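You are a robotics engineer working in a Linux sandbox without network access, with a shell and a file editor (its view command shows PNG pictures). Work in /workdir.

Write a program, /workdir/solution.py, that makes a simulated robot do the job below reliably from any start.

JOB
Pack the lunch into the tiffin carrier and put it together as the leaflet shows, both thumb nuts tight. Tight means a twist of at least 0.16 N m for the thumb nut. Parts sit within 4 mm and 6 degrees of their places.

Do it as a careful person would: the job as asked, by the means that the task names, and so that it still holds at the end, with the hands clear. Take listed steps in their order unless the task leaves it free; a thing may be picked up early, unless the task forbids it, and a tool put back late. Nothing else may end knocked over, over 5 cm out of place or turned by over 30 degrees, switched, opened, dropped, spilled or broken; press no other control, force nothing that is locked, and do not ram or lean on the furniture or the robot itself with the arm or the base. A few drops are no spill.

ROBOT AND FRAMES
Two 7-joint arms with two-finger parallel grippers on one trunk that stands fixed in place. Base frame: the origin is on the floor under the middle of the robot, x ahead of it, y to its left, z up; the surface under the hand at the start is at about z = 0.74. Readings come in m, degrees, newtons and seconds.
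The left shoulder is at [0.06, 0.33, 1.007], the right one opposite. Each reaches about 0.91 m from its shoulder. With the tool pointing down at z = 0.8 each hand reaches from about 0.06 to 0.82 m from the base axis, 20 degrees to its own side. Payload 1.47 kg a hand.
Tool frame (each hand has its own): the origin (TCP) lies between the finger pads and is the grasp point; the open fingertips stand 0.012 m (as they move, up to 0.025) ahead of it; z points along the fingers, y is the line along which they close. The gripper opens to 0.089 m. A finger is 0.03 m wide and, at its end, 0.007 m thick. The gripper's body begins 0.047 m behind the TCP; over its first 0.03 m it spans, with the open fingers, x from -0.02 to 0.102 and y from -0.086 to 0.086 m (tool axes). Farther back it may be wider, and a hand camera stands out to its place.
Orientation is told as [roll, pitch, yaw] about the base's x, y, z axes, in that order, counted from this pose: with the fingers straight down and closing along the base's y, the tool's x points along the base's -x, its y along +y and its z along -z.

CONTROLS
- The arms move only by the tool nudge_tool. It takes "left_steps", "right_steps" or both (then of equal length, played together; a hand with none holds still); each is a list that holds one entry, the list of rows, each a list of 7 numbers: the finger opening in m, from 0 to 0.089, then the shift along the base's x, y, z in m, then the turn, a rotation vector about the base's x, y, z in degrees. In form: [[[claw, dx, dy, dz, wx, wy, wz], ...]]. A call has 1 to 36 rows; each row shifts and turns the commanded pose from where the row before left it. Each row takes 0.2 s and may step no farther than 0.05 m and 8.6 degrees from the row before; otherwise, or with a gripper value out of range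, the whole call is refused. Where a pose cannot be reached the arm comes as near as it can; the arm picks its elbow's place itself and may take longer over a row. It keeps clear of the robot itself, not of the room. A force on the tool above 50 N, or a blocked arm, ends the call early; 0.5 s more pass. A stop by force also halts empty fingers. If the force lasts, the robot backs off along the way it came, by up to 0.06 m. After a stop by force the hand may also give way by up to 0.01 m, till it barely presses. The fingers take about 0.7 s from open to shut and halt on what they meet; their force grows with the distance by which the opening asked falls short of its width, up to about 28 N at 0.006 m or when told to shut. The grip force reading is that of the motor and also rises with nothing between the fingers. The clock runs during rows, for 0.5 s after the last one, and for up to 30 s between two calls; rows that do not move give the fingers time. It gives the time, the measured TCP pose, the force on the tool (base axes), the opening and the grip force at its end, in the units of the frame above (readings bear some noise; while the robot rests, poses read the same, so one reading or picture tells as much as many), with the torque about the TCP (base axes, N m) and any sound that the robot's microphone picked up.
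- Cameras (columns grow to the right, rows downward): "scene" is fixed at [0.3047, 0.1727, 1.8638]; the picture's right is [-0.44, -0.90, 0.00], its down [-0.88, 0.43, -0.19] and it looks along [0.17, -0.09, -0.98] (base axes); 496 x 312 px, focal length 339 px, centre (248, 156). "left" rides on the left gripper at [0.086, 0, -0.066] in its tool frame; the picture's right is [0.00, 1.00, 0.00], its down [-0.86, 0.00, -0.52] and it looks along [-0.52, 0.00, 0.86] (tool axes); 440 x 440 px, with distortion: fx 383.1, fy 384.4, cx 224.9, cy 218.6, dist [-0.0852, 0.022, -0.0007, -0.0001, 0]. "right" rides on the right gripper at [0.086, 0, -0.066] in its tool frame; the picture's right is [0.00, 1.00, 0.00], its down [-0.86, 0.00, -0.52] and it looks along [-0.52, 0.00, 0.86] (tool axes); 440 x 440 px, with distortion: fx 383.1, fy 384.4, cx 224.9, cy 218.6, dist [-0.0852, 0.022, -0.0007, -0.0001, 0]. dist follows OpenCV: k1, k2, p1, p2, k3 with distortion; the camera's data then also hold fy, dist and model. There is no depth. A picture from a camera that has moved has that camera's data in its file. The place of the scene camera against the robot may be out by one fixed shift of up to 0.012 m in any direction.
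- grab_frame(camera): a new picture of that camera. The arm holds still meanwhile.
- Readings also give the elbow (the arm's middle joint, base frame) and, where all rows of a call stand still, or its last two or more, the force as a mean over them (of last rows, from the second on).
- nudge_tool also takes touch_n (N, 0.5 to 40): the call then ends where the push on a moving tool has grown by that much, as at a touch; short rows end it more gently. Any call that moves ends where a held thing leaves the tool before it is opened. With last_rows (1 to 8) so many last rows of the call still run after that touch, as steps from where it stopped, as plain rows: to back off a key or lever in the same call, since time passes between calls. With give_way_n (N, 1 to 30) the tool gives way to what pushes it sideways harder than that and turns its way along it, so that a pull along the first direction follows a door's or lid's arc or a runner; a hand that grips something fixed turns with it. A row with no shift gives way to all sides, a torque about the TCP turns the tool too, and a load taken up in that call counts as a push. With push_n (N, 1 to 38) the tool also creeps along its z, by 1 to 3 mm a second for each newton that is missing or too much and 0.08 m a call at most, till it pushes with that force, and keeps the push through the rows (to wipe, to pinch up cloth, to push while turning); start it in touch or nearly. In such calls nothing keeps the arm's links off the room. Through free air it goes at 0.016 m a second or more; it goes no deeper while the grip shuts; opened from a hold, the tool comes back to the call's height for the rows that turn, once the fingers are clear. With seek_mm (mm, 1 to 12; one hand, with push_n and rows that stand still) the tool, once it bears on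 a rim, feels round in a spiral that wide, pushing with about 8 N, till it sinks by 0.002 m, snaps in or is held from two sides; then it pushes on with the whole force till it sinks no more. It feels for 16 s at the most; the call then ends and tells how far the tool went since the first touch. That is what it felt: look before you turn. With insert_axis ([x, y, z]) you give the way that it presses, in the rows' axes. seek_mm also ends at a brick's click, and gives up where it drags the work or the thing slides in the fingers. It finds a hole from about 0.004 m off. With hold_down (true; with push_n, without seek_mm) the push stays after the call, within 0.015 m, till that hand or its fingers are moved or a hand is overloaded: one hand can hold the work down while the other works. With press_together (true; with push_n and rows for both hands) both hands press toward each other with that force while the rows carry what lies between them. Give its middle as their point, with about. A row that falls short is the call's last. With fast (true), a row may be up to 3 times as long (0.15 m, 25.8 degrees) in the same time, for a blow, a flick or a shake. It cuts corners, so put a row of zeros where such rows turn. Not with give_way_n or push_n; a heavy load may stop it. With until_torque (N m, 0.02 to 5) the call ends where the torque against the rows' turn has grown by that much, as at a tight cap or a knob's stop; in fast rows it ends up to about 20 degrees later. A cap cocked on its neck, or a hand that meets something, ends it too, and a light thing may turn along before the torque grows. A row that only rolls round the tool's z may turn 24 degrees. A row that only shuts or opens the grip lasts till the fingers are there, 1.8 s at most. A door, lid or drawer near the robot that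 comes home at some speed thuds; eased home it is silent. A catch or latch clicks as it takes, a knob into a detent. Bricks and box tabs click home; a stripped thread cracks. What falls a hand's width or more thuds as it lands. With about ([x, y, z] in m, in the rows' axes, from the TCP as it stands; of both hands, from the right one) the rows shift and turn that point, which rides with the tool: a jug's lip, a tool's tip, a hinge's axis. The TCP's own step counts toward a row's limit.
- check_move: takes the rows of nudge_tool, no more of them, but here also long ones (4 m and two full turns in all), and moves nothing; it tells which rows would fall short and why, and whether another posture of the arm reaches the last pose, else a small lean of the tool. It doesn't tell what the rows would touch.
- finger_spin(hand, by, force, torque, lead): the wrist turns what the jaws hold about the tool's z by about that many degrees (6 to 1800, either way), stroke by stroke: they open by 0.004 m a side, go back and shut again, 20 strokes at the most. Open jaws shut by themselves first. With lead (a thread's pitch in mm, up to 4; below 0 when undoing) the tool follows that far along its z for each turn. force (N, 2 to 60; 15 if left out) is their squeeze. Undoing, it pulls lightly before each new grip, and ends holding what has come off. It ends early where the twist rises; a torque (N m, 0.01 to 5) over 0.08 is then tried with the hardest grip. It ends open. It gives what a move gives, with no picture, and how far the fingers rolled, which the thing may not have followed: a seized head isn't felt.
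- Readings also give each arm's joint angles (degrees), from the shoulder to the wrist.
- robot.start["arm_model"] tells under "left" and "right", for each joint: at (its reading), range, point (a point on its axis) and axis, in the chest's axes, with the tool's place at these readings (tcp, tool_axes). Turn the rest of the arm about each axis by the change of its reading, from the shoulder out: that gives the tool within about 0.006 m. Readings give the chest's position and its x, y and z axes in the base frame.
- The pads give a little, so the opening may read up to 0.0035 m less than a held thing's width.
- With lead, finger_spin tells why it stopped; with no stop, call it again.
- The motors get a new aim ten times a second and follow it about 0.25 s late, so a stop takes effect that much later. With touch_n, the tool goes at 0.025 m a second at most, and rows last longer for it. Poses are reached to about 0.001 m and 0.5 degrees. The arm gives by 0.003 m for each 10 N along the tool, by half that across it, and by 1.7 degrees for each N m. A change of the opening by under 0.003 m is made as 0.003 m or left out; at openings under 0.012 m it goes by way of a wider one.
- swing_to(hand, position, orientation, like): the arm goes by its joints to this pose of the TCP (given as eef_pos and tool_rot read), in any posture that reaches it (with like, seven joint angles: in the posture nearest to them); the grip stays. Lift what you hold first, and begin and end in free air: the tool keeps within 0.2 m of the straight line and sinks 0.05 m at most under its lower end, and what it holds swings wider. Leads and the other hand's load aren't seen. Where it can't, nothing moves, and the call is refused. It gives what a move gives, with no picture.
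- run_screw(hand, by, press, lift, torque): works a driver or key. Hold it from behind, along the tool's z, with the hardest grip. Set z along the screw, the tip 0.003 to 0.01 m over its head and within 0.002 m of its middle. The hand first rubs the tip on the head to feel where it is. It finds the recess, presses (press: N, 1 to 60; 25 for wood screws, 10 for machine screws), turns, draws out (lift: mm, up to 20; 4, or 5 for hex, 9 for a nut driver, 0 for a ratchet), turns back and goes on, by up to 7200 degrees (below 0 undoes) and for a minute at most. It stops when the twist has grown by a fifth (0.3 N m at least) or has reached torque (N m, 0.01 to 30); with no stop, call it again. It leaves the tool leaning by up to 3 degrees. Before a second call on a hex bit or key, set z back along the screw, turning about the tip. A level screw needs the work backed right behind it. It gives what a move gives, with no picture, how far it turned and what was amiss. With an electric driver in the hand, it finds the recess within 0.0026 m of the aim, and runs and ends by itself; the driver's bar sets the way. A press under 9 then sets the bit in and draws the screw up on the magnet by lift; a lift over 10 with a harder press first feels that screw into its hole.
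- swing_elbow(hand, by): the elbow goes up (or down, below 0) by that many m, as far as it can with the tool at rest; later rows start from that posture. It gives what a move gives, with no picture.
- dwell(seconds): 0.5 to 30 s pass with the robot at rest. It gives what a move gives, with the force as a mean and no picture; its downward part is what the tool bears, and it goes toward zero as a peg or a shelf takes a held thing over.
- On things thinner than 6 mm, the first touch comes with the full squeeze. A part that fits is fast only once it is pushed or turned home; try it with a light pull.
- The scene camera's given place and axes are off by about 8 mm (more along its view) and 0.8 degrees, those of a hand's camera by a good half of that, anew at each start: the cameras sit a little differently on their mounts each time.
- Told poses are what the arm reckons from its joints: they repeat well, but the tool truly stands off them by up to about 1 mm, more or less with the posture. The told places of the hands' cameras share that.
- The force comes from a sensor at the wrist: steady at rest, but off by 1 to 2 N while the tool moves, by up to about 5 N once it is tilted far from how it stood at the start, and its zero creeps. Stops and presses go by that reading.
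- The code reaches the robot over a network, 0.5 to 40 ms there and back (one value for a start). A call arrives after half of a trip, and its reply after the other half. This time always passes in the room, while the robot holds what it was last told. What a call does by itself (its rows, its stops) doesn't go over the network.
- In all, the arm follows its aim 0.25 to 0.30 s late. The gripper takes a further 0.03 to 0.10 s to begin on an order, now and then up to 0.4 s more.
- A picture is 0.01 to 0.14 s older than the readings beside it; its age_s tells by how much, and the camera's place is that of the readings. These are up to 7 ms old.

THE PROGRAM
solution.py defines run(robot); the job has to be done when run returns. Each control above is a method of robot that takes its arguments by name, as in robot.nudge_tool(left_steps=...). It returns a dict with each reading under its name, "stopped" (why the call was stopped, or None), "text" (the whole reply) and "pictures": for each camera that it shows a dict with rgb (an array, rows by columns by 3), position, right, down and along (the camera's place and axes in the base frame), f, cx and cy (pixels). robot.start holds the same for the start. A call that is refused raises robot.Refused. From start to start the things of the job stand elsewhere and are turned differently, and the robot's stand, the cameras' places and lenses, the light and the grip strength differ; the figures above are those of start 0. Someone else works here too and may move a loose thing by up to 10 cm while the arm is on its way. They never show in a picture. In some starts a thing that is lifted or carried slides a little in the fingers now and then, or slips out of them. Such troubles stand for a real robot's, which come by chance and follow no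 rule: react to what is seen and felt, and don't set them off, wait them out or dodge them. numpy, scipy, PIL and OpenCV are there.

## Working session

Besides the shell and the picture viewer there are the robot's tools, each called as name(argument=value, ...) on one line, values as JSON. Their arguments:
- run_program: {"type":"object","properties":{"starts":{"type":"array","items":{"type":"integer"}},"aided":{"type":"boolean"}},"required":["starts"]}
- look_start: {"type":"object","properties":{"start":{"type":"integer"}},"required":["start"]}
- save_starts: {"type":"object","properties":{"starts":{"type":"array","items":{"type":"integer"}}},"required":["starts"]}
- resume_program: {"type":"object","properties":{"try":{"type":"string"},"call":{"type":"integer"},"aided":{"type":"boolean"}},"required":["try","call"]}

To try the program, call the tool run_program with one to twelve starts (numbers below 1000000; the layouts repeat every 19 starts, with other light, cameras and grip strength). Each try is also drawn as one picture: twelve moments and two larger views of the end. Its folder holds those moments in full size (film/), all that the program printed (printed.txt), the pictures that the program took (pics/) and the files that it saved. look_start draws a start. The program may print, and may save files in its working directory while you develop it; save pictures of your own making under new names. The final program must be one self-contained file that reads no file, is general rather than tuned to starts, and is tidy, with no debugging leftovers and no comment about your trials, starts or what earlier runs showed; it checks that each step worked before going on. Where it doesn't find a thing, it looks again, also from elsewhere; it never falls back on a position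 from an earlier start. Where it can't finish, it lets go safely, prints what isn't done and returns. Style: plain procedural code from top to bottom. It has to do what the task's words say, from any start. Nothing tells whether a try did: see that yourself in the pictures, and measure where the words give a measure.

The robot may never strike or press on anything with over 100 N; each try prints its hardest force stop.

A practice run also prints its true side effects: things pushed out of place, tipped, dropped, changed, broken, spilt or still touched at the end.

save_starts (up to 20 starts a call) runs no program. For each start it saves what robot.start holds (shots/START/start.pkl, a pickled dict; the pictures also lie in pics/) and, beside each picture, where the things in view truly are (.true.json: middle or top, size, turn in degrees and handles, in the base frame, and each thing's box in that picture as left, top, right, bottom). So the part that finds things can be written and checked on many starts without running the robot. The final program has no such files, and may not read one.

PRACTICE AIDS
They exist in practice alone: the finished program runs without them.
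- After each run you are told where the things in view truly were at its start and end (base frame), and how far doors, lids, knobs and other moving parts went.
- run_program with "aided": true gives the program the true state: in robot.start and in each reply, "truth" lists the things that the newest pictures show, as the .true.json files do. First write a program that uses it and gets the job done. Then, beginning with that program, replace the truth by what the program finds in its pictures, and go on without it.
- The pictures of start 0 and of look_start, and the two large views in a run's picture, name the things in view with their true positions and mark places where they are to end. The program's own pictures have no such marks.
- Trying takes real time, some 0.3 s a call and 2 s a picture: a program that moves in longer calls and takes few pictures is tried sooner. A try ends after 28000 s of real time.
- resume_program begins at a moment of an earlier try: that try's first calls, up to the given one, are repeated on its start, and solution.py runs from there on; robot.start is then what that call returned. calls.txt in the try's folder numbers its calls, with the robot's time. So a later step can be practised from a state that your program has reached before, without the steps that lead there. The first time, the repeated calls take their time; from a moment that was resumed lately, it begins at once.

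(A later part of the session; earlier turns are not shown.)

```bash
cd /workdir && cat src/f_handle.py src/z_debug.py
```

```text
# ---------------------------------------------------------------- taking and putting down

def wall_spot(angle, heading):
    return 0.0595 * np.cos(np.radians(angle)), 0.0595 * np.sin(np.radians(angle)), 0.045, heading


GRIPS = {  # spots held (x, y, z, heading; the part's axes), how far behind them the TCP stands, width, squeeze
    "frame": (((ROD_OFFSET, 0, 0.1845, 90), (ROD_OFFSET, 0, 0.1845, -90)), 0.0, 0.006, 0.006),
    "tier": ((wall_spot(63, -27), wall_spot(-63, 27)), 0.014, 0.006, 0.006),
    "parcel": (((0, 0, 0.016, 0),), 0.016, 0.052, 0.003), "noodles": (((0, 0, 0.015, 0),), 0.014, 0.053, 0.004),
    "pot": (((0, 0, 0.025, 0),), 0.0155, 0.042, 0.003), "lid": (((0, 0, 0.023, 0),), 0.015, 0.021, 0.021),
    "handle": (((0, 0, 0.0683, 0),), 0.014, 0.0155, 0.0155), "nut": (((0, 0, 0.009, 0),), 0.02, 0.024, 0.024)}
SLANTS = {  # leans and rolls of the tool with which a part can go straight into the carrier
    "noodles": ((8, 0),), "handle": ((0, 0), (0, 12), (0, -12), (0, 24), (0, -24))}
PLAY = {  # how a held part may shift and turn, in the tool's axes
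    "tier": (0.0007, 0.0005, 0.002, 0.7, 1.5, 1.5), "handle": (0.0005, 0.0005, 0.002, 1, 1, 0.5),
    "lid": (0.001, 0.0005, 0.002, 1, 2, 0), "nut": (0.0007, 0.0005, 0.001, 0.7, 2, 0)}
TIPPING_LEAN = 45
SOFT_GRIP = 4.5  # N
FOOD = (*SOFT, "pot")


def wide_enough(name, width):
    return min(IDLE_OPENING, width + (0.007 if in_carrier(name) else 0.012 if kind_of(name) == "nut" else 0.018))


def grasp_at(name, base, spot, lean, roll=0):
    kind = kind_of(name)
    return base @ tool(spot[:3], spot[3], lean) @ turn(x=roll) @ shift(np.clip(lean / 30, -1, 1) * 0.006 * (kind == "nut"), 0, -GRIPS[kind][1])


def fallen_grasps(name):
    """Ways to hold a part that has fallen over: leaning, to tip it up, or from above, to turn it to a handier heading."""
    pose = PLACES[name]
    on_side = tilt_of(pose) < 135
    first = heading_of(-pose[:3, 2] if on_side else pose[:3, 0])
    for angle, lean in itertools.product(range(0, 360, 30 if kind_of(name) in ROUND and not on_side else 180), (TIPPING_LEAN, 0, 15, -15)):
        hold = grasp_at(name, shift(*middle(name, pose)), (0, 0, 0, first + angle), lean)
        width = np.ptp(cloud_of(name) @ hold[:3, 1])
        if name == "handle":  # across its two posts
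            hold, width = tool(apply(pose, 0.063 * UP) + (0.011 + abs(lean) / 8000) * UP, first + angle, lean), 0.0746
        if width < 0.08 and not (lean == TIPPING_LEAN and on_side and angle):
            yield pose, hold, width, "tip" if lean == TIPPING_LEAN else "turn", float(lean != TIPPING_LEAN)


def grasps(name):
    """Ways to hold a part as it stands: its pose (turned where it is symmetric), the tool's, the width, the use and a cost."""
    kind = kind_of(name)
    spots, _, width, _ = GRIPS[kind]
    for angle, spot in itertools.product(range(0, 360, 15 if kind in ROUND else 180), spots):
        part = PLACES[name] @ turn(z=angle)
        for lean, roll in SLANTS.get(kind, ((0, 0),)):
            yield part, grasp_at(name, part, spot, lean, roll), width, "fit", abs(roll) / 60
        for lean in (15, -15, 30):
            yield part, grasp_at(name, part, spot, lean), width, "move", 0.3 + abs(lean) / 100
        for lean in (0, 15, -15, 30) * (kind == "parcel"):
            yield part, grasp_at(name, part, (*spot[:3], 90), lean), 0.038, "move", 0.4 + abs(lean) / 100


def cramped_grasps(name, plain):
    """Grasps that get a part out of a tier where it lies amiss: off its middle or aslant, to keep off wall and rods."""
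    rolls, lifts = ((0,), (0, 0.004)) if kind_of(name) in ROUND else ((0, 6, -6, 12, -12), (0, 0.004, 0.008))
    for (part, pose, width, use, cost), aside, roll, higher in itertools.product(plain, (0, 0.006, -0.006, 0.01, -0.01), rolls, lifts):
        cramped = shift(z=higher) @ pose @ shift(z=0.015) @ turn(x=roll) @ shift(aside, 0, -0.015)
        yield part, cramped, width, "move" if use == "fit" else use, cost + 30 * abs(aside) + abs(roll) / 40 + 60 * higher


def sinking(pose, opening):
    """How far the fingertips would reach under the height that they have to keep over the ground."""
    tips = np.vstack([apply(pose, corners(box)) for width in (opening, opening - 0.012) for box in finger_boxes(max(width, 0))[:2]])
    tips = np.vstack(np.linspace(tips, tips.reshape(-1, 2, 4, 3)[:, ::-1].reshape(-1, 3), 9))
    return (ground_height(tips, 0.003) + 0.0015 - tips[:, 2]).max()


def approach(hand, pose):
    """The way down to a pose: from travel height, by a place to look from, and along the fingers at last."""
    near = pose @ shift(z=-0.03)
    hover = above(hand, near, near[2, 3] + 0.055)
    return [above(hand, hover, TRAVEL_HEIGHT), hover, near, pose]


def effort(hand, pose, opening, cloud, least_room=0.004):
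    """What it costs to go to a pose; infinite if the arm cannot or the gripper would touch something."""
    if not (reachable(hand, pose) and clearance(pose, opening, cloud) > least_room and reachable(hand, pose @ shift(z=-0.03))):
        return np.inf
    way = approach(hand, pose)
    room = min(clearance(start + share * (end - start), opening, cloud) for start, end in zip(way, way[1:]) for share in (0.33, 0.67, 1))
    joints, span = posture(hand, pose)
    if room < least_room or not reachable(hand, way[0]):
        return np.inf
    return 30 * max(0, 0.016 - room) + 300 * max(0, 0.004 - room) + abs(joints[6]) / 900 + 3 * max(0, span - 0.58) + 2 * length((way[0] - pose)[:2, 3])


def holds(name, hands):
    """The feasible ways to take a part, cheapest first."""
    cloud, cramped, options = obstacles(name), in_carrier(name) and kind_of(name) in FOOD, []
    plain = (grasps if tilt_of(PLACES[name]) < 45 else fallen_grasps)(name)
    for part, pose, width, use, cost in cramped_grasps(name, plain) if cramped else plain:
        opening = wide_enough(name, width)
        lift = max(0.0, sinking(pose, opening))
        pose = shift(z=lift) @ pose
        for hand in hands if lift < 0.0045 else ():
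            options.append({"name": name, "hand": hand, "part": part, "grip": inverse(part) @ pose, "width": width, "use": use,
                            "cost": cost + 60 * lift + effort(hand, pose, opening, cloud, 0.0005 if cramped else 0.004)})
    return sorted([option for option in options if option["cost"] < np.inf], key=lambda option: option["cost"])


def grip_force(hand):
    return STATE["reading"][hand + "_grip_force"]


def check_hold(hold):
    hand = hold["hand"]
    between = gap(hand) > STATE["opening"][hand] + 0.0005 or grip_force(hand) > 1.2
    if not between or not -0.005 - 0.003 * (kind_of(hold["name"]) in SOFT) < gap(hand) - hold["width"] < 0.003:
        raise Setback(f"the {hold['name']} is not held as it should be")


def shut_on(hold):
    """Shuts the fingers on a part; on soft food a little farther each time, until the grip is just firm."""
    hand, kind = hold["hand"], kind_of(hold["name"])
    opening = max(0.0, hold["width"] - GRIPS[kind][3])
    set_opening(hand, hold["width"] + 0.003)
    set_opening(hand, opening)
    for _ in range(3 * (kind in SOFT)):
        if grip_force(hand) > SOFT_GRIP - 1.2:
            break
        opening -= (SOFT_GRIP - grip_force(hand)) / 2400
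        set_opening(hand, opening + 0.006)
        set_opening(hand, opening)
    check_hold(hold)


def carry_height(hold):
    """Height of the TCP at which the held part passes over the rods, or the frame over all the rest."""
    under = (hold["part"] @ hold["grip"])[2, 3] - apply(hold["part"], SHAPES[kind_of(hold["name"])])[:, 2].min()
    return max(TRAVEL_HEIGHT, under + (0.84 if hold["name"] == "frame" else PLACES["frame"][2, 3] + ROD_TOP + 0.012))


def reach_for(name, hand, pose, step):
    """Goes to a pose at a part; the shorter the step, the lighter the touch that stops it."""
    if move(hand, pose, step=step, touch_n=1.5 + 900 * step):
        raise Setback(f"the fingers met something at the {name}")


def still_there(name, views):
    pose = fit_part(name, views, PLACES[name], FREE / 4, (8, 6, 4, 3)) if views else PLACES[name]
    return not views or match(name, views, pose) > 0.25 and length(middle(name, pose) - middle(name, PLACES[name])) < 0.006


def take(hold, views):
    """Takes a part, with two more looks on the way down; gives up, and tells so, if the part has moved."""
    name, hand, centre = hold["name"], hold["hand"], middle(hold["name"], hold["part"])
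    spread = (LEVEL if tilt_of(hold["part"]) < 0.1 else FREE) / 3
    travel(hand, approach(hand, hold["part"] @ hold["grip"])[1])
    views = prepared(name, views + [take_picture(hand)], centre)
    pose = fit_part(name, views, hold["part"], spread, (6, 4, 3, 2.5))
    if match(name, views[-1:], pose) < 0.3:
        return False
    hold["part"] = PLACES[name] = pose
    *_, near, grasp = approach(hand, pose @ hold["grip"])
    set_opening(hand, wide_enough(name, hold["width"]))
    reach_for(name, hand, near, 0.005)
    if not still_there(name, prepared(name, [take_picture(hand)], centre)):
        return False
    reach_for(name, hand, grasp, 0.001 if kind_of(name) in SOFT else 0.003)
    settle(hand, grasp)
    hold["grip"] = inverse(pose) @ tool_pose(hand)
    shut_on(hold)
    STATE["hold"] = hold
    rise(hand, carry_height(hold))
    check_hold(hold)
    return True


def measure_hold(hold):
    """Sees how the part sits in the fingers now, since it may slide there; returns the view."""
    kind = kind_of(hold["name"])
    check_hold(hold)
    view = take_picture(hold["hand"])
    if kind in HELD_EDGES and tilt_of(hold["part"]) < 45:
        start, edges, axes = view["tool"] @ inverse(hold["grip"]), HELD_EDGES[kind], shift(z=GRIPS[kind][0][0][2])
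        axes[:3, :3] = hold["grip"][:3, :3]
        fits = [(fit_edges([view], shift(z=-drop) @ start, edges, np.array(PLAY[kind]), (14, 9, 6, 4, 3), axes), drop) for drop in (0, 0.004, 0.008)]
        score, pose = max(((edge_score([view], pose, edges, 1.0) - 8 * drop, pose) for pose, drop in fits), key=lambda fit: fit[0])
        if score > 0.4:
            hold["grip"] = inverse(pose) @ view["tool"]
    return view


def let_go(hold, goal):
    """Opens the fingers a little and draws them off the part."""
    hand = hold["hand"]
    PLACES[hold["name"]] = goal
    set_opening(hand, hold["width"] + (0.006 if kind_of(hold["name"]) in ("parcel", "pot") else 0.011))
    play(hand, [np.zeros(6)] * 2)
    STATE["hold"] = None
    move(hand, tool_pose(hand) @ shift(z=-0.03), step=0.01)
    rise(hand)
    set_opening(hand, IDLE_OPENING)


def lower(hand, distance, force=2.5):
    """Goes down until a touch; returns the distance that was left."""
    end = shift(z=-distance) @ tool_pose(hand)
    for left, step in ((0.008, 0.004), (0.0, 0.001)):
        drop = tool_pose(hand)[2, 3] - end[2, 3] - left
        count = int(np.ceil(drop / step))
        if count > 0 and play(hand, [np.r_[0, 0, -drop / count, 0, 0, 0]] * count + [np.zeros(6)], touch_n=force):
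            break
    return tool_pose(hand)[2, 3] - end[2, 3]


def put_down(hold, goal):
    hand = hold["hand"]
    travel(hand, approach(hand, goal @ hold["grip"])[1], carry_height(hold))
    measure_hold(hold)
    settle(hand, shift(z=0.025) @ goal @ hold["grip"])
    if lower(hand, 0.025 if kind_of(hold["name"]) in SOFT else 0.028) > 0.018:
        raise Setback(f"the {hold['name']} came down on something")
    let_go(hold, goal)


def level_spots(radius):
    """Spots on the boards, between them and on to the wall where a thing of some radius stands level."""
    outline = np.vstack([apply(pose, rectangle(size)) for pose, size in STATE["boards"]])[:, :2]
    at_wall = [(x, STATE["wall"]) for x, _ in outline[np.argsort(outline[:, 1])[:2]]]
    hull = cv2.convexHull(np.vstack([outline, at_wall]).astype(np.float32))
    grid = ground_grid(*TABLE_AREA)[::8, ::8].reshape(-1, 2)
    spots = np.array([(x, y, 0) for x, y in grid.tolist() if cv2.pointPolygonTest(hull, (x, y), True) > radius])
    spots[:, 2] = ground_height(spots, radius)
    return spots[spots[:, 2] == ground_height(spots, -radius)]


def distance_to(spots, cloud):
    return length(spots[:, None, :2] - cloud[:, :2]).min(axis=1)


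def rest_attitude(hold):
    """How a held part is to be set down: level; a fallen one with its foot along x, and tipped up if it is held for that."""
    part = hold["part"]
    if hold["use"] in ("fit", "move"):
        return np.eye(4)
    attitude = turn(z=-heading_of(-part[:3, 2] if tilt_of(part) < 135 else (part @ hold["grip"])[:3, 0])) @ part
    tipping = tilt_of(part) if hold["name"] == "handle" else TIPPING_LEAN + 30  # beside a low part the camera would meet the table
    return turn(y=tipping * (hold["use"] == "tip")) @ attitude


def free_rest(hold, keep_clear):
    """A pose in which to set a held part down with room round it: level, or tipped up if it has fallen over."""
    name, hand = hold["name"], hold["hand"]
    radius = length(SHAPES[kind_of(name)][:, :2]).max()
    cloud, spots = obstacles(name), level_spots(min(radius, 0.04) + 0.012)
    room = np.minimum(distance_to(spots, cloud) - radius, distance_to(spots, keep_clear) - max(0.13, radius + 0.09))
    reach = {side: length((spots - SHOULDER[side])[:, :2]) for side in HANDS}
    cost = 8 * np.maximum(0, 0.06 - room) + np.abs(reach[hand] - 0.52) + np.maximum(0, reach[other(hand)] - 0.66) / 2
    attitude = rest_attitude(hold)
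    for spot in spots[np.argsort(cost + 9 * (room < 0.012))][:min(80, (room >= 0.012).sum())]:
        options = []
        for angle in (0, 30, -30) if hold["use"] == "turn" else range(0, 360, 30):
            goal = resting(name, spot, turn(z=heading_of(spot - SHOULDER[hand]) + angle) @ attitude)
            goal = shift(z=max(0.0, sinking(goal @ hold["grip"], hold["width"] + 0.012))) @ goal
            wobbly = name == "handle" and np.ptp(ground_height(apply(goal, SHAPES[name] * 1.1))) > 0
            options.append((np.inf if wobbly else effort(hand, goal @ hold["grip"], hold["width"] + 0.012, cloud), angle, goal))
        if min(options)[0] < np.inf:
            return min(options)[2]
    return None


# ======== debug wrapper (development only)
import pickle, time, traceback
NAMES={'tiffin frame':'frame','green tier':'green tier','yellow tier':'yellow tier','pink tier':'pink tier','sticky rice parcel':'parcel','dressing pot':'red pot','peanut pot':'blue pot','noodle salad helping':'noodles','tiffin lid':'lid','carrying handle':'handle','thumb nut':'nut'}
LOG=[]; TAG=['']; NCALL=[0]
_print=print; OUT=open('dbg.txt','w')
def say(*a): _print('%4d %4.0fs'%(NCALL[0],STATE['reading']['time_s']),*a,file=OUT,flush=True)
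def print(*a): say('**',*a); _print(NCALL[0],str(a[0])[:70] if len(a)<2 else ' '.join(a)[:110])
def versus(name,pose):
    ts=[t for l in LOG[-3:][::-1] for t in l['truth'] or [] if NAMES.get(t['name'])==sort_of(name)]
    if not ts: return 'at %s y%.0f t%.0f'%(middle(name,pose).round(3),heading_of(pose[:3,0]),tilt_of(pose))
    c=middle(name,pose); t=min(ts,key=lambda t:round(length(c-t['centre']),2))
    return 'at %s err %s y%.1f t%.0f/%d'%(c.round(3),((c-t['centre'])*1000).round(1),0 if kind_of(name) in ROUND else (heading_of(pose[:3,0])-t['yaw']+90)%180-90,tilt_of(pose),t['tilt'])
_command=command
def command(name,**a):
    NCALL[0]+=1
    try: s=_command(name,**a)
    except Setback as e:
        if 'refused' in str(e): NCALL[0]-=1; say('  refused',name,a)
        raise
    if s and not ('touch_n' in a and 'changed by as' in s): say('  stop',name,s[:150])
    if name=='finger_spin': h=a['hand']; say('  spin',a['torque'],STATE['reading'].get('fingers rolled'),STATE['reading'].get('strokes'),STATE['reading'][h+'_eef_pos'],STATE['reading'][h+'_moment'],STATE['reading'][h+'_ft_force'])
    return s
def take_picture(hand):
    play(hand,[np.zeros(6)]); NCALL[0]+=1
    r=STATE['robot'].grab_frame(camera=hand); pic=dict(r['pictures'][hand]); view=make_view(hand,pic,tool_pose(hand),gap(hand))
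    cv2.imwrite('d%03d.png'%len(LOG),pic.pop('rgb')[...,::-1])
    LOG.append(dict(tag=TAG[0],hand=hand,pic=pic,tool=tool_pose(hand),gap=gap(hand),truth=r.get('truth'),call=NCALL[0],state=pickle.dumps(({k:v for k,v in STATE.items() if k not in('robot','reading','fixtures')},PLACES))))
    return view
def wrap(fname,after=None,tag=None):
    f=globals()[fname]
    def g(*a,**k):
        old=TAG[0]
        if tag: TAG[0]=tag(*a)
        try: r=f(*a,**k)
        finally: TAG[0]=old
        if after: after(r,*a)
        return r
    globals()[fname]=g
def keep(label):
    pickle.dump(({k:v for k,v in STATE.items() if k not in('robot','reading')},PLACES),open('state_%04d.pkl'%NCALL[0],'wb')); pickle.dump(LOG,open('log.pkl','wb')); say('==',label)
def stock(r,*a):
    for n,p in PLACES.items():
        if n in STATE['packed']: continue
        ts=[t for l in LOG[-40:] for t in l['truth'] or [] if NAMES.get(t['name'])==sort_of(n)]
        if ts:
            t=min(ts,key=lambda t:length(middle(n,p)-t['centre'])); e=middle(n,p)-t['centre']
            if length(e)>0.003 or abs(tilt_of(p)-t['tilt'])>5: say('  survey',n,(e*1000).round(),round(tilt_of(p)),t['tilt'])
    say('  wall %.3f'%STATE['wall'],'missing',[n for n in SEARCH_ORDER if n not in PLACES])
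wrap('survey',tag=lambda *a:'survey'); wrap('calibrate',tag=lambda *a:'cal')
wrap('fit_mount',lambda r,h,*a:say('mount',h,(STATE['mount'][h]*np.r_[[1000]*3,[1]*5]).round(2),'%.2f'%r))
wrap('find_loose_parts',stock)
wrap('look_at',lambda r,h,n:say('look',h,n,versus(n,PLACES[n])),lambda h,n:'look '+n)
wrap('measure_carrier',lambda r,h:say('carrier',h,len(LOG),PLACES['frame'][:3,3].round(4),'%.2f'%heading_of(PLACES['frame'][:3,0]),'m%.2f/%.2f'%(match('frame',r,PLACES['frame']),edge_score(r,PLACES['frame'],carrier_edges((),.11),1.)),versus('frame',PLACES['frame']).split('err')[-1]),lambda h:'carrier')
wrap('take',lambda r,hold,v:say('take',hold['hand'],hold['name'],hold['use'],r,'c%.2f'%hold['cost'],versus(hold['name'],hold['part']),'gap',gap(hold['hand']),STATE['reading'][hold['hand']+'_grip_force']),lambda hold,v:'hover '+hold['name'])
_measure_hold=measure_hold
def measure_hold(hold):
    TAG[0]='held '+hold['name']; g=hold['grip']; r=_measure_hold(hold); d=inverse(g)@hold['grip']; p=LOG[-1]['tool']@inverse(hold['grip']); dp=inverse(LOG[-1]['tool']@inverse(g))@p
    say('held',len(LOG)-1,'moved',(dp[:3,3]*1000).round(1),Rotation.from_matrix(dp[:3,:3]).as_rotvec(degrees=True).round(1),'m%.2f'%edge_score([r],p,HELD_EDGES.get(kind_of(hold['name']),RIM),1.),versus(hold['name'],p).split('err')[-1]); return r
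_edge_score=edge_score
def edge_score(*a): STATE['dbg']=_edge_score(*a); return STATE['dbg']
wrap('lower',lambda r,h,d,*a:say('  lower %.1f left %.1f'%(d*1000,r*1000),'z',STATE['reading'][h+'_eef_pos'][2],STATE['reading'][h+'_ft_force'],STATE['reading'][h+'_moment']))
_check_hold=check_hold
def check_hold(hold):
    try: _check_hold(hold)
    except Setback: say('  gap',gap(hold['hand']),STATE['reading'][hold['hand']+'_grip_force'],'asked',STATE['opening'][hold['hand']]); raise
_still=still_there
def still_there(n,V):
    r=_still(n,V); p=fit_part(n,V,PLACES[n],FREE/4,(8,6,4,3)) if V else PLACES[n]; v=versus(n,PLACES[n])
    say('  near',n,r,len(LOG)-1,'m%.2f'%(match(n,V,p) if V else -1),'d%.1f'%(1e3*length(middle(n,p)-middle(n,PLACES[n])))); return r
wrap('carrier_seen',lambda r,h,v:say('  seen %.2f'%r))
wrap('aimed_at_rod',lambda r,v,g:say('  rod',((r-g)[:2,3]*1e3).round(1),'m%.2f'%STATE['dbg']))
wrap('put_down',lambda r,hold,g:say('put',hold['name'],g[:3,3].round(3)))
_confirm=confirm; _fit_packed=fit_packed
def fit_packed(*a): STATE['dbgp'],STATE['dbg']=_fit_packed(*a); return STATE['dbgp'],STATE['dbg']
STATE['dbgp']=np.eye(4)
def confirm(n,s,h):
    try: return _confirm(n,s,h)
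    finally: m=inverse(PLACES['frame']@s)@STATE['dbgp']; say('confirm',n,'m%.2f'%STATE['dbg'],'fit',(m[:3,3]*1e3).round(1),'%.0f t%.0f'%(heading_of(m[:3,0]),tilt_of(m)),'seat',versus(n,PLACES['frame']@s).split('err')[-1])
_persist=persist
def persist(step,*a):
    if RESUME and (step.__name__=='explore' or step.__name__=='install' and a[0] in STATE['packed']) and step.__name__ not in RESUME[1:]: return
    keep(step.__name__+str(a)); return _persist(step,*a)
RESUME=PRELUDE=None
_run=run
def run(robot):
    t0=time.time()
    if RESUME:
        s,p=pickle.loads(RESUME[0]); STATE.update(s); PLACES.update(p)
    if PRELUDE: STATE.update(robot=robot,reading=robot.start,hold=None); STATE['opening']={h:gap(h) for h in HANDS}; PRELUDE()
    try: _run(robot)
    except Exception: say(traceback.format_exc()); _print(traceback.format_exc()[-300:])
    finally: keep('end %.0f s real, %.0f s cpu'%(time.time()-t0,time.process_time()))
```

```bash
cd /workdir && cat src/d_find.py src/e_look.py
```

```text
# ---------------------------------------------------------------- finding things

WOOD = np.array([193.0, 160.0, 121.0])
CELL = 0.002
TABLE_AREA = ((0.16, -0.75), (1.05, 0.75))
BOARD_SIZES = ((0.34, 0.3), (0.3, 0.3))
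COLOURS = {  # ranges of hue, saturation and brightness
    "wood": (-75, -38, 0.19, 0.5, 60, 400), "grey": (-180, 180, 0, 0.12, 95, 400), "dark": (-180, 180, 0, 9, 0, 105),
    "green": (-140, -95, 0.2, 9, 40, 400), "yellow": (-92, -64, 0.45, 9, 40, 400), "pink": (-30, 5, 0.2, 0.6, 40, 400),
    "leaf": (-130, -92, 0.55, 9, 20, 400), "red": (-22, 15, 0.35, 9, 20, 400), "blue": (95, 155, 0.15, 9, 30, 400),
    "straw": (-100, -45, 0.1, 0.55, 60, 400), "brown": (-50, -28, 0.42, 0.95, 30, 400),
    "brass": (-100, -62, 0.7, 9, 20, 400)}


def coloured(view, colour):
    """Mask of the pixels of a colour."""
    image = view["image"] * STATE["gains"][view["hand"]] + 4
    red, blue = np.log(image[..., 0] / image[..., 1]), np.log(image[..., 2] / image[..., 1])
    tones = np.dstack([np.degrees(np.arctan2(blue, red)), np.hypot(red, blue), image[..., 1]])
    return cv2.inRange(tones, COLOURS[colour][::2], COLOURS[colour][1::2]) > 0


def balance_colours(hand, views):
    for _ in range(3):
        wood = np.vstack([view["image"][coloured(view, "wood") & (view["rgb"][..., 0] < 250)] for view in views])
        STATE["gains"][hand] = WOOD / np.median(wood, axis=0)


def disc(radius):
    return cv2.getStructuringElement(cv2.MORPH_ELLIPSE, (2 * int(radius) + 1,) * 2)


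def stranded(view, distance):
    """Mask of areas that are pale and full of fine lines."""
    pixel = distance / view["focal"][0]
    grey = cv2.GaussianBlur(view["image"][..., 1], (0, 0), 0.7)
    lines = cv2.morphologyEx(grey, cv2.MORPH_BLACKHAT, disc(0.002 / pixel + 1)) > 0.0045 / distance * grey + 0.8
    closed = cv2.morphologyEx(lines.astype(np.uint8), cv2.MORPH_CLOSE, disc(0.005 / pixel))
    closed &= cv2.morphologyEx(coloured(view, "straw").astype(np.uint8), cv2.MORPH_CLOSE, disc(0.004 / pixel))
    return cv2.morphologyEx(closed, cv2.MORPH_OPEN, disc(0.011 / pixel)) > 0


def mask_of(view, colour, point):
    """Soft mask of a colour, or of strands at about the distance of a point."""
    mask = stranded(view, length(view["camera"][:3, 3] - point)) if colour == "strands" else coloured(view, colour)
    return cv2.GaussianBlur(mask.astype(np.float32), (0, 0), 1.0)


def ground_grid(low, high):
    return np.dstack(np.meshgrid(np.arange(low[0], high[0], CELL), np.arange(low[1], high[1], CELL), indexing="ij"))


def edge_directions(image):
    """Per cell a complex number: its size tells how clear an edge is, its angle is twice that of the edge's normal."""
    slope = cv2.Sobel(image, -1, 0, 1) + 1j * cv2.Sobel(image, -1, 1, 0)
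    return (slope ** 2).sum(axis=2) / ((np.abs(slope) ** 2).sum(axis=2) + 90 ** 2)


def mosaic(views, feature, grid, z):
    """Mean over the views of a colour, or of the edge directions, as seen on the level z."""
    points = np.c_[grid.reshape(-1, 2), np.full(grid[..., 0].size, z)]
    total, count = 0.0, 0.2
    for view in views:
        pixels = project(view, points).reshape(grid.shape)
        free = sample(view["free"], pixels)
        if feature == "circle":
            total = total + free * edge_directions(sample(view["image"], pixels))
        else:
            total = total + free * sample(mask_of(view, feature, point_seen(view, view["centre"], z)), pixels)
        count = count + free
    return total / count


def tier_marks(colour):
    return [("circle", 0.0506, 0.058, 0.064, 1.0), (colour, 0.035, 0.045, 0.07, 1.5)]


def spot_marks(colour, z, inner, outer, weight=1.0):
    return [(colour, z, 0, inner, weight), (colour, z, outer, outer + 0.012, -1.5)]


MARKS = {  # what shows from above in a ring round a part's middle: feature, height, inner and outer radius, weight
    "green tier": tier_marks("green"), "yellow tier": tier_marks("yellow"), "pink tier": tier_marks("pink"),
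    "frame": [("circle", 0.0, 0.059, 0.063, 1.5), ("dark", 0.025, 0, 0.01, -1.0), ("circle", 0.0506, 0.058, 0.064, -0.5)],
    "lid": [("circle", 0.012, 0.06, 0.064, 1.0), *spot_marks("dark", 0.03, 0.009, 0.018, 0.6)],
    "handle": spot_marks("brown", 0.0736, 0.03, 0.042, 3.0),
    "nut": [("circle", 0.013, 0.01, 0.014, 0.8), ("circle", 0.013, 0.002, 0.005, 0.5), *spot_marks("brass", 0.01, 0.011, 0.024, 0.6)],
    "parcel": spot_marks("leaf", 0.02, 0.024, 0.04), "noodles": spot_marks("strands", 0.025, 0.028, 0.052),
    "red pot": spot_marks("red", 0.028, 0.019, 0.032), "blue pot": spot_marks("blue", 0.028, 0.019, 0.032)}


def likely_spots(name, views, grid, floor):
    """The places on a level that look most like a part from above, best first, as (x, y, likeness)."""
    offsets = CELL * (np.arange(-36, 37)[:, None] + 1j * np.arange(-36, 37))
    likeness = 0.0
    for feature, z, inner, outer, weight in MARKS[sort_of(name)]:
        kernel = (np.abs(offsets) >= inner) & (np.abs(offsets) <= outer)
        kernel = kernel / kernel.sum() * (np.exp(-2j * np.angle(offsets)) if feature == "circle" else 1)
        likeness = likeness + weight * fftconvolve(mosaic(views, feature, grid, floor + z), kernel, "same").real
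    peaks = (likeness == cv2.dilate(likeness, np.ones((15, 15)))) & (likeness > 0.15)
    spots = np.c_[grid[peaks], likeness[peaks]]
    return spots[np.argsort(-spots[:, 2])]


SOFT = ("parcel", "noodles")
FALLEN = {"pot": ((20, 0, 0), (85, 0, 0), (180, 0, 0)), "nut": ((90, 0, 0), (180, 0, 0)), "parcel": ((90, 0, 0), (0, 90, 0))}
ROUND = ("pot", "nut", "lid")
FREE = np.array([0.004, 0.004, 0.004, 3, 3, 4])
LEVEL = np.array([0.005, 0.005, 0, 0, 0, 6])
LYING = np.array([0.005, 0.005, 0.0002, 2, 2, 8])


def leaf_image(view, point):
    """An image that is dark where the picture has the colour of a parcel's leaf."""
    leaf, closer = coloured(view, "leaf"), disc(0.005 * view["focal"][0] / length(view["camera"][:3, 3] - point))
    masks = np.dstack([leaf, leaf | coloured(view, "green")]).astype(np.float32)
    return 150 * (1 - cv2.GaussianBlur(cv2.morphologyEx(masks, cv2.MORPH_CLOSE, closer), (0, 0), 1.0))


def prepared(name, views, point):
    """The views that show a point; soft food has a vague outline, so for it they hold its colour or its strands."""
    views = [view for view in views if sample(view["free"], project(view, point + ring(0.02, 0, 6))[None]).any()]
    if kind_of(name) not in SOFT:
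        return views
    return [{**view, "image": line_directions(view) if name == "noodles" else leaf_image(view, point)} for view in views]


def match(name, views, pose):
    if name == "noodles":
        return strand_score(views, pose)
    return edge_score(views, pose, edges_of(name), 2.2 if kind_of(name) == "parcel" else 1.0)


def resting(name, spot, attitude):
    """Pose of a part that lies in an attitude with its mark over a spot."""
    mark = apply(attitude, MARKS[sort_of(name)][0][1] * UP)
    return shift(*(spot - (*mark[:2], apply(attitude, SHAPES[kind_of(name)])[:, 2].min()))) @ attitude


def best_heading(name, views, spot, attitude=np.eye(4)):
    headings = (0,) if kind_of(name) in ROUND else range(0, 360 if tilt_of(attitude) else 180, 3)
    poses = [resting(name, spot, turn(z=heading) @ attitude) for heading in headings]
    if name == "noodles":
        return max(poses, key=lambda pose: strand_score(views, pose))
    return max(poses, key=lambda pose: sum(edge_support(view, pose, edges_of(name), shifts_within(8)).max() for view in views))


def sloped(name, pose):
    """A level pose laid onto the plane that fits the ground under it, which differs at the edge of a board."""
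    points = apply(pose, SHAPES[kind_of(name)]) * (1, 1, 0)
    centre = points.mean(axis=0)
    points = np.vstack([(points - centre) * share for share in (0.3, 0.6, 0.9)])
    along_x, along_y, height = np.linalg.lstsq(points + UP, ground_height(points + centre), rcond=None)[0]
    return shift(*centre[:2], height) @ turn(np.degrees(along_y), -np.degrees(along_x)) @ turn(z=heading_of(pose[:3, 0]))


def fit_upright(name, views, start):
    """An upright part stands level unless it clearly leans; it is likelier to lean at the edge of a board."""
    level = fit_part(name, views, start, LEVEL)
    leaning = sloped(name, level)
    bonus = 0.03 if tilt_of(leaning) > 2 else 0.2
    leaning = fit_part(name, views, leaning, FREE)
    return level if match(name, views, level) + bonus > match(name, views, leaning) else leaning


def examine(name, views, spot):
    """The best fitting way for a part to lie at a spot, and how well it fits."""
    views = prepared(name, views, spot + 0.01 * UP)
    if len(views) < 2:
        return np.eye(4), 0.0
    poses = [fit_upright(name, views, best_heading(name, views, spot))]
    if match(name, views, poses[0]) < 0.8:
        starts = [best_heading(name, views, spot, turn(x=92))] if name == "handle" else [
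            resting(name, spot, turn(z=heading) @ turn(*rotation)) for rotation in FALLEN.get(kind_of(name), ()) for heading in range(0, 360, 30)]
        poses += [fit_part(name, views, start, LYING if tilt_of(start) > 45 else FREE, (16, 8, 6, 4, 2.5)) for start in starts]
    return max(((pose, match(name, views, pose) - 0.1 * (tilt_of(pose) > 45)) for pose in poses), key=lambda fit: fit[1])


def find_boards(views, grid, evidence):
    """Pose and size of each board; `evidence` is high for their colour and low for the table's."""
    offsets = CELL * (np.arange(-125, 126)[:, None] + 1j * np.arange(-125, 126))
    options, boards = [], []
    for size, heading in itertools.product(BOARD_SIZES, range(-24, 25, 3)):
        local = offsets * np.exp(-1j * np.radians(heading))
        outside = np.maximum(np.abs(local.real) - size[0] / 2, np.abs(local.imag) - size[1] / 2)
        likeness = fftconvolve(evidence, -np.sign(outside) * (np.abs(outside) < 0.03), "same")
        peaks = likeness == cv2.dilate(likeness, np.ones((101, 101)))
        options += [(value, size, shift(*spot, TABLE) @ turn(z=heading)) for value, spot in zip(likeness[peaks], grid[peaks])]
    for _ in BOARD_SIZES:
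        _, size, pose = max(options, key=lambda option: option[0])
        options = [option for option in options if option[1] != size and length(option[2][:3, 3] - pose[:3, 3]) > 0.28]
        points = rectangle(size, BOARD_THICKNESS)
        edges = stacked(*[line_edge(start, end, 40) for start, end in zip(points, np.roll(points, 1, axis=0))])
        boards.append((fit_edges(views, pose, edges, LEVEL, (8, 5, 3)), np.array(size)))
    return boards


def map_table(views):
    """Finds the two boards, the wall at the table's right end, and the leaflet that rises where the bare table ends ahead."""
    grid = ground_grid(*TABLE_AREA)
    wood = mosaic(views, "wood", grid, TABLE)
    STATE["boards"] = find_boards(views, grid, mosaic(views, "grey", grid, TABLE + BOARD_THICKNESS) - wood)
    boards = ground_height(np.c_[grid.reshape(-1, 2), np.zeros(wood.size)]).reshape(wood.shape) > TABLE
    table = cv2.morphologyEx((wood > 0.3).astype(np.uint8), cv2.MORPH_OPEN, disc(8)) | boards
    beyond = cv2.morphologyEx(1 - table, cv2.MORPH_OPEN, np.ones((65, 65))) > 0
    row, column = np.argwhere(boards).mean(axis=0).astype(int)
    wall = np.median([grid[0, np.flatnonzero(line[:column]).max(initial=0), 1] for line in beyond[row - 40:row + 40]])
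    fronts = [grid[row + np.append(beyond[row:, index], True).argmax() - 1, index] for index in range(0, wood.shape[1], 10)]
    ramp = [(x + 0.19 * share, y, TABLE + 0.27 * share) for x, y in fronts for share in np.linspace(0, 1, 17) if x > grid[row, 0, 0] + 0.1]
    STATE["wall"] = wall = max(wall, min(pose[1, 3] for pose, _ in STATE["boards"]) - 0.38)
    STATE["fixtures"] = stacked(ramp, [(x, wall, z) for x in np.arange(0.1, 0.9, 0.02) for z in np.arange(TABLE, 1.4, 0.02)])


def vacant(spot, name):
    """True if no other known part lies at a spot, or only the carrier that the part may have got into."""
    others = [other for other in PLACES if other != name and other not in STATE["packed"] and other != "frame"]
    others += [other for other in STATE["packed"] if sort_of(other) == sort_of(name)]
    return all(cv2.pointPolygonTest(cv2.convexHull(cloud_of(other)[:, :2].astype(np.float32)), spot[:2].tolist(), False) < 0 for other in others)


def locate(name, views, area, floor=TABLE + 0.005):
    """Searches an area for a part and notes its pose; tells whether it was found."""
    levels = (floor, floor - 0.06) if name == "handle" else (floor,)  # its wooden bar lies low once it has fallen over
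    spots = [spot for level in levels for spot in likely_spots(name, views, ground_grid(*area), level) if vacant(spot, name)]
    fits = [(None, 0.0)]
    for x, y, likeness in sorted(spots, key=lambda spot: -spot[2])[:3]:
        pose, score = examine(name, views, np.array([x, y, ground_height(np.array([[x, y, 0]]))[0]]))
        fits.append((pose, score + 0.15 * min(likeness, 1) if score > 0.45 else 0.0))
        if fits[-1][1] > 0.75:
            break
    pose, score = max(fits, key=lambda fit: fit[1])
    if score > 0.58:
        PLACES[name] = pose
    return score > 0.58


def area_round(point, reach):
    return point[:2] - reach, point[:2] + reach


# ---------------------------------------------------------------- looking round

SURVEY = {  # places of the camera over the table: x, y, heading, lean
    "left": ((0.55, 0.5, 19, 10), (0.55, 0.31, -2, 10), (0.55, 0.12, -23, 10), (0.72, 0.12, -18, 26), (0.72, 0.31, -2, 26), (0.72, 0.5, 14, 26)),
    "right": ((0.58, 0.02, 34, 5), (0.58, -0.15, 19, 5), (0.52, -0.24, 90, 5), (0.56, -0.3, 3, 10),
              (0.72, -0.3, 3, 26), (0.72, -0.13, 17, 26), (0.72, 0.04, 29, 26))}
SEARCH_ORDER = ("green tier", "pink tier", "yellow tier", "lid", "frame", "handle", "noodles",
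                "parcel 1", "parcel 2", "blue pot", "red pot", "nut 1", "nut 2")


def pictures_from(hand, poses):
    views = []
    for pose in poses:
        travel(hand, pose)
        views.append(take_picture(hand))
    return views


def survey():
    """Pictures of the whole table, from a little elsewhere each time."""
    offset = 0.015 * ((STATE["surveys"] + 1) % 3 - 1)
    STATE["surveys"] += 1
    return [view for hand in HANDS for view in pictures_from(
        hand, [tool((x + offset, y + offset, 1.17), heading, lean) @ shift(*-CAMERA) for x, y, heading, lean in SURVEY[hand]])]


def calibrate(hand, views):
    """Measures how a hand's camera sits, on a tier or the lid that stands level and handy."""
    grid, options = ground_grid(*TABLE_AREA), []
    for name in ("green tier", "yellow tier", "pink tier", "lid"):
        for x, y, likeness in likely_spots(name, views, grid, TABLE + 0.005)[:3]:
            inner, outer = (ground_height(np.array([[x, y, 0]]), margin)[0] for margin in (-0.02, 0.075))
            awkward = abs(length(SHOULDER[hand][:2] - (x, y)) - 0.48) + 0.3 * (inner != outer) + (SIDE[hand] * y < 0)
            if likeness > (0.55 if name == "lid" else 0.85):
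                options.append((awkward - 2 * min(likeness, 0.9), name, x, y, inner))
    for _, name, *spot in sorted(options)[:3]:
        pose, edges = shift(*spot), EDGES["lid"] if name == "lid" else RIM
        poses = view_poses(hand, apply(pose, edges[:, :3].mean(axis=0)), 8, (0.18, 0.36), (-10, 5, 20, 35, 45))
        close = pictures_from(hand, poses)
        showing = [view for view in views if len(visible_edges(view, pose, edges)[0]) > 0.7 * len(edges)]
        if fit_mount(hand, close + showing, pose, edges) > 0.55:
            return
        STATE["mount"][hand] = np.zeros(8)
    raise Setback(f"the {hand} camera could not be measured")


def look_closer(name, views):
    """Takes near views of the spots that look most like a part; tells whether it was found at one."""
    for x, y, _ in [spot for spot in likely_spots(name, views, ground_grid(*TABLE_AREA), TABLE + 0.005) if vacant(spot, name)][:3]:
        hand, spot = HANDS[int(y < 0.05)], np.array([x, y, TABLE + 0.02])
        try:
            if locate(name, pictures_from(hand, view_poses(hand, spot, 2)), area_round(spot, 0.08)):
                return True
        except Setback as setback:
            print(f"No near view: {setback}.")
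    return False


def find_loose_parts(views):
    """Finds afresh all that is not packed; a part may also have dropped onto the carrier."""
    loose = [name for name in SEARCH_ORDER if name not in STATE["packed"] and (name != "frame" or not STATE["packed"])]
    last_seen = {name: PLACES.pop(name) for name in loose if name in PLACES}
    for name in loose:
        if not locate(name, views, TABLE_AREA) and STATE["packed"]:
            centre = PLACES["frame"][:3, 3]
            locate(name, views, area_round(centre, 0.09), ground_height(centre[None])[0])
    for name in loose:
        if name not in PLACES and not look_closer(name, views) and name in last_seen:
            PLACES[name] = last_seen[name]


def explore():
    views = survey()
    for hand in HANDS:
        balance_colours(hand, [view for view in views if view["hand"] == hand])
    map_table(views)
    for x, y, _ in likely_spots("frame", views, ground_grid(*TABLE_AREA), TABLE + 0.005)[:1]:
        STATE["fixtures"] = stacked(STATE["fixtures"], *[ring(ROD_OFFSET, z, 24, x) + (0, y, TABLE) for z in np.linspace(0, ROD_TOP, 12)])
    for hand in HANDS:
        if not STATE["mount"][hand].any():
            calibrate(hand, [view for view in views if view["hand"] == hand])
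    views = [aimed(view) for view in views]
    map_table(views)
    find_loose_parts(views)
    missing = [name for name in SEARCH_ORDER if name not in PLACES]
    if missing:
        raise Setback("not found: " + ", ".join(missing))


def look_at(hand, name):
    """Finds a loose part from close by; returns the views."""
    centre = middle(name, PLACES[name])
    views = pictures_from(hand, view_poses(hand, centre, 3 if name == "frame" else 2))
    if not locate(name, views, area_round(centre, 0.14), ground_height(centre[None])[0]):
        raise Setback(f"the {name} is not where it was")
    return views


def place_carrier(pose):
    PLACES["frame"] = pose
    PLACES.update({name: pose @ seat for name, seat in STATE["packed"].items()})


def find_carrier(views, area):
    """Finds the carrier where it was, else in an area by its uppermost part; tells whether it was found."""
    def fitted(start):
        pose = fit_part("frame", views, start, LEVEL)
        return match("frame", views, pose), pose if pose[:3, 0] @ PLACES["frame"][:3, 0] > 0 else pose @ turn(z=180)
    fits, level = [fitted(PLACES["frame"])], PLACES["frame"][2, 3]
    if fits[0][0] < 0.6:
        mark = "handle" if "handle" in STATE["packed"] else top_part()
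        for x, y, _ in likely_spots(mark, views, ground_grid(*area), level + SEATS.get(mark, 0.005))[:2]:
            fits.append(fitted(best_heading("frame", views, np.array([x, y, table_height(np.array([[x, y, 0]]))[0]]))))
    score, pose = max(fits, key=lambda fit: fit[0])
    if score > 0.42:
        place_carrier(pose)
    return score > 0.42


def measure_carrier(hand):
    """Measures where the rods stand, as this hand sees them; returns the views."""
    for _ in range(3):
        before = PLACES["frame"][:3, 3]
        views = pictures_from(hand, view_poses(hand, before + 0.15 * UP, 3, (0.23,), (-10, 0, 10)))
        if not find_carrier(views, area_round(before, 0.15)):
            break
        if length(PLACES["frame"][:3, 3] - before) < 0.03:
            place_carrier(fit_edges(views, PLACES["frame"], carrier_edges((), 0.11), LEVEL / 3, (3, 2.5, 2)))
            return views
    raise Setback("the carrier is not where it was")
```

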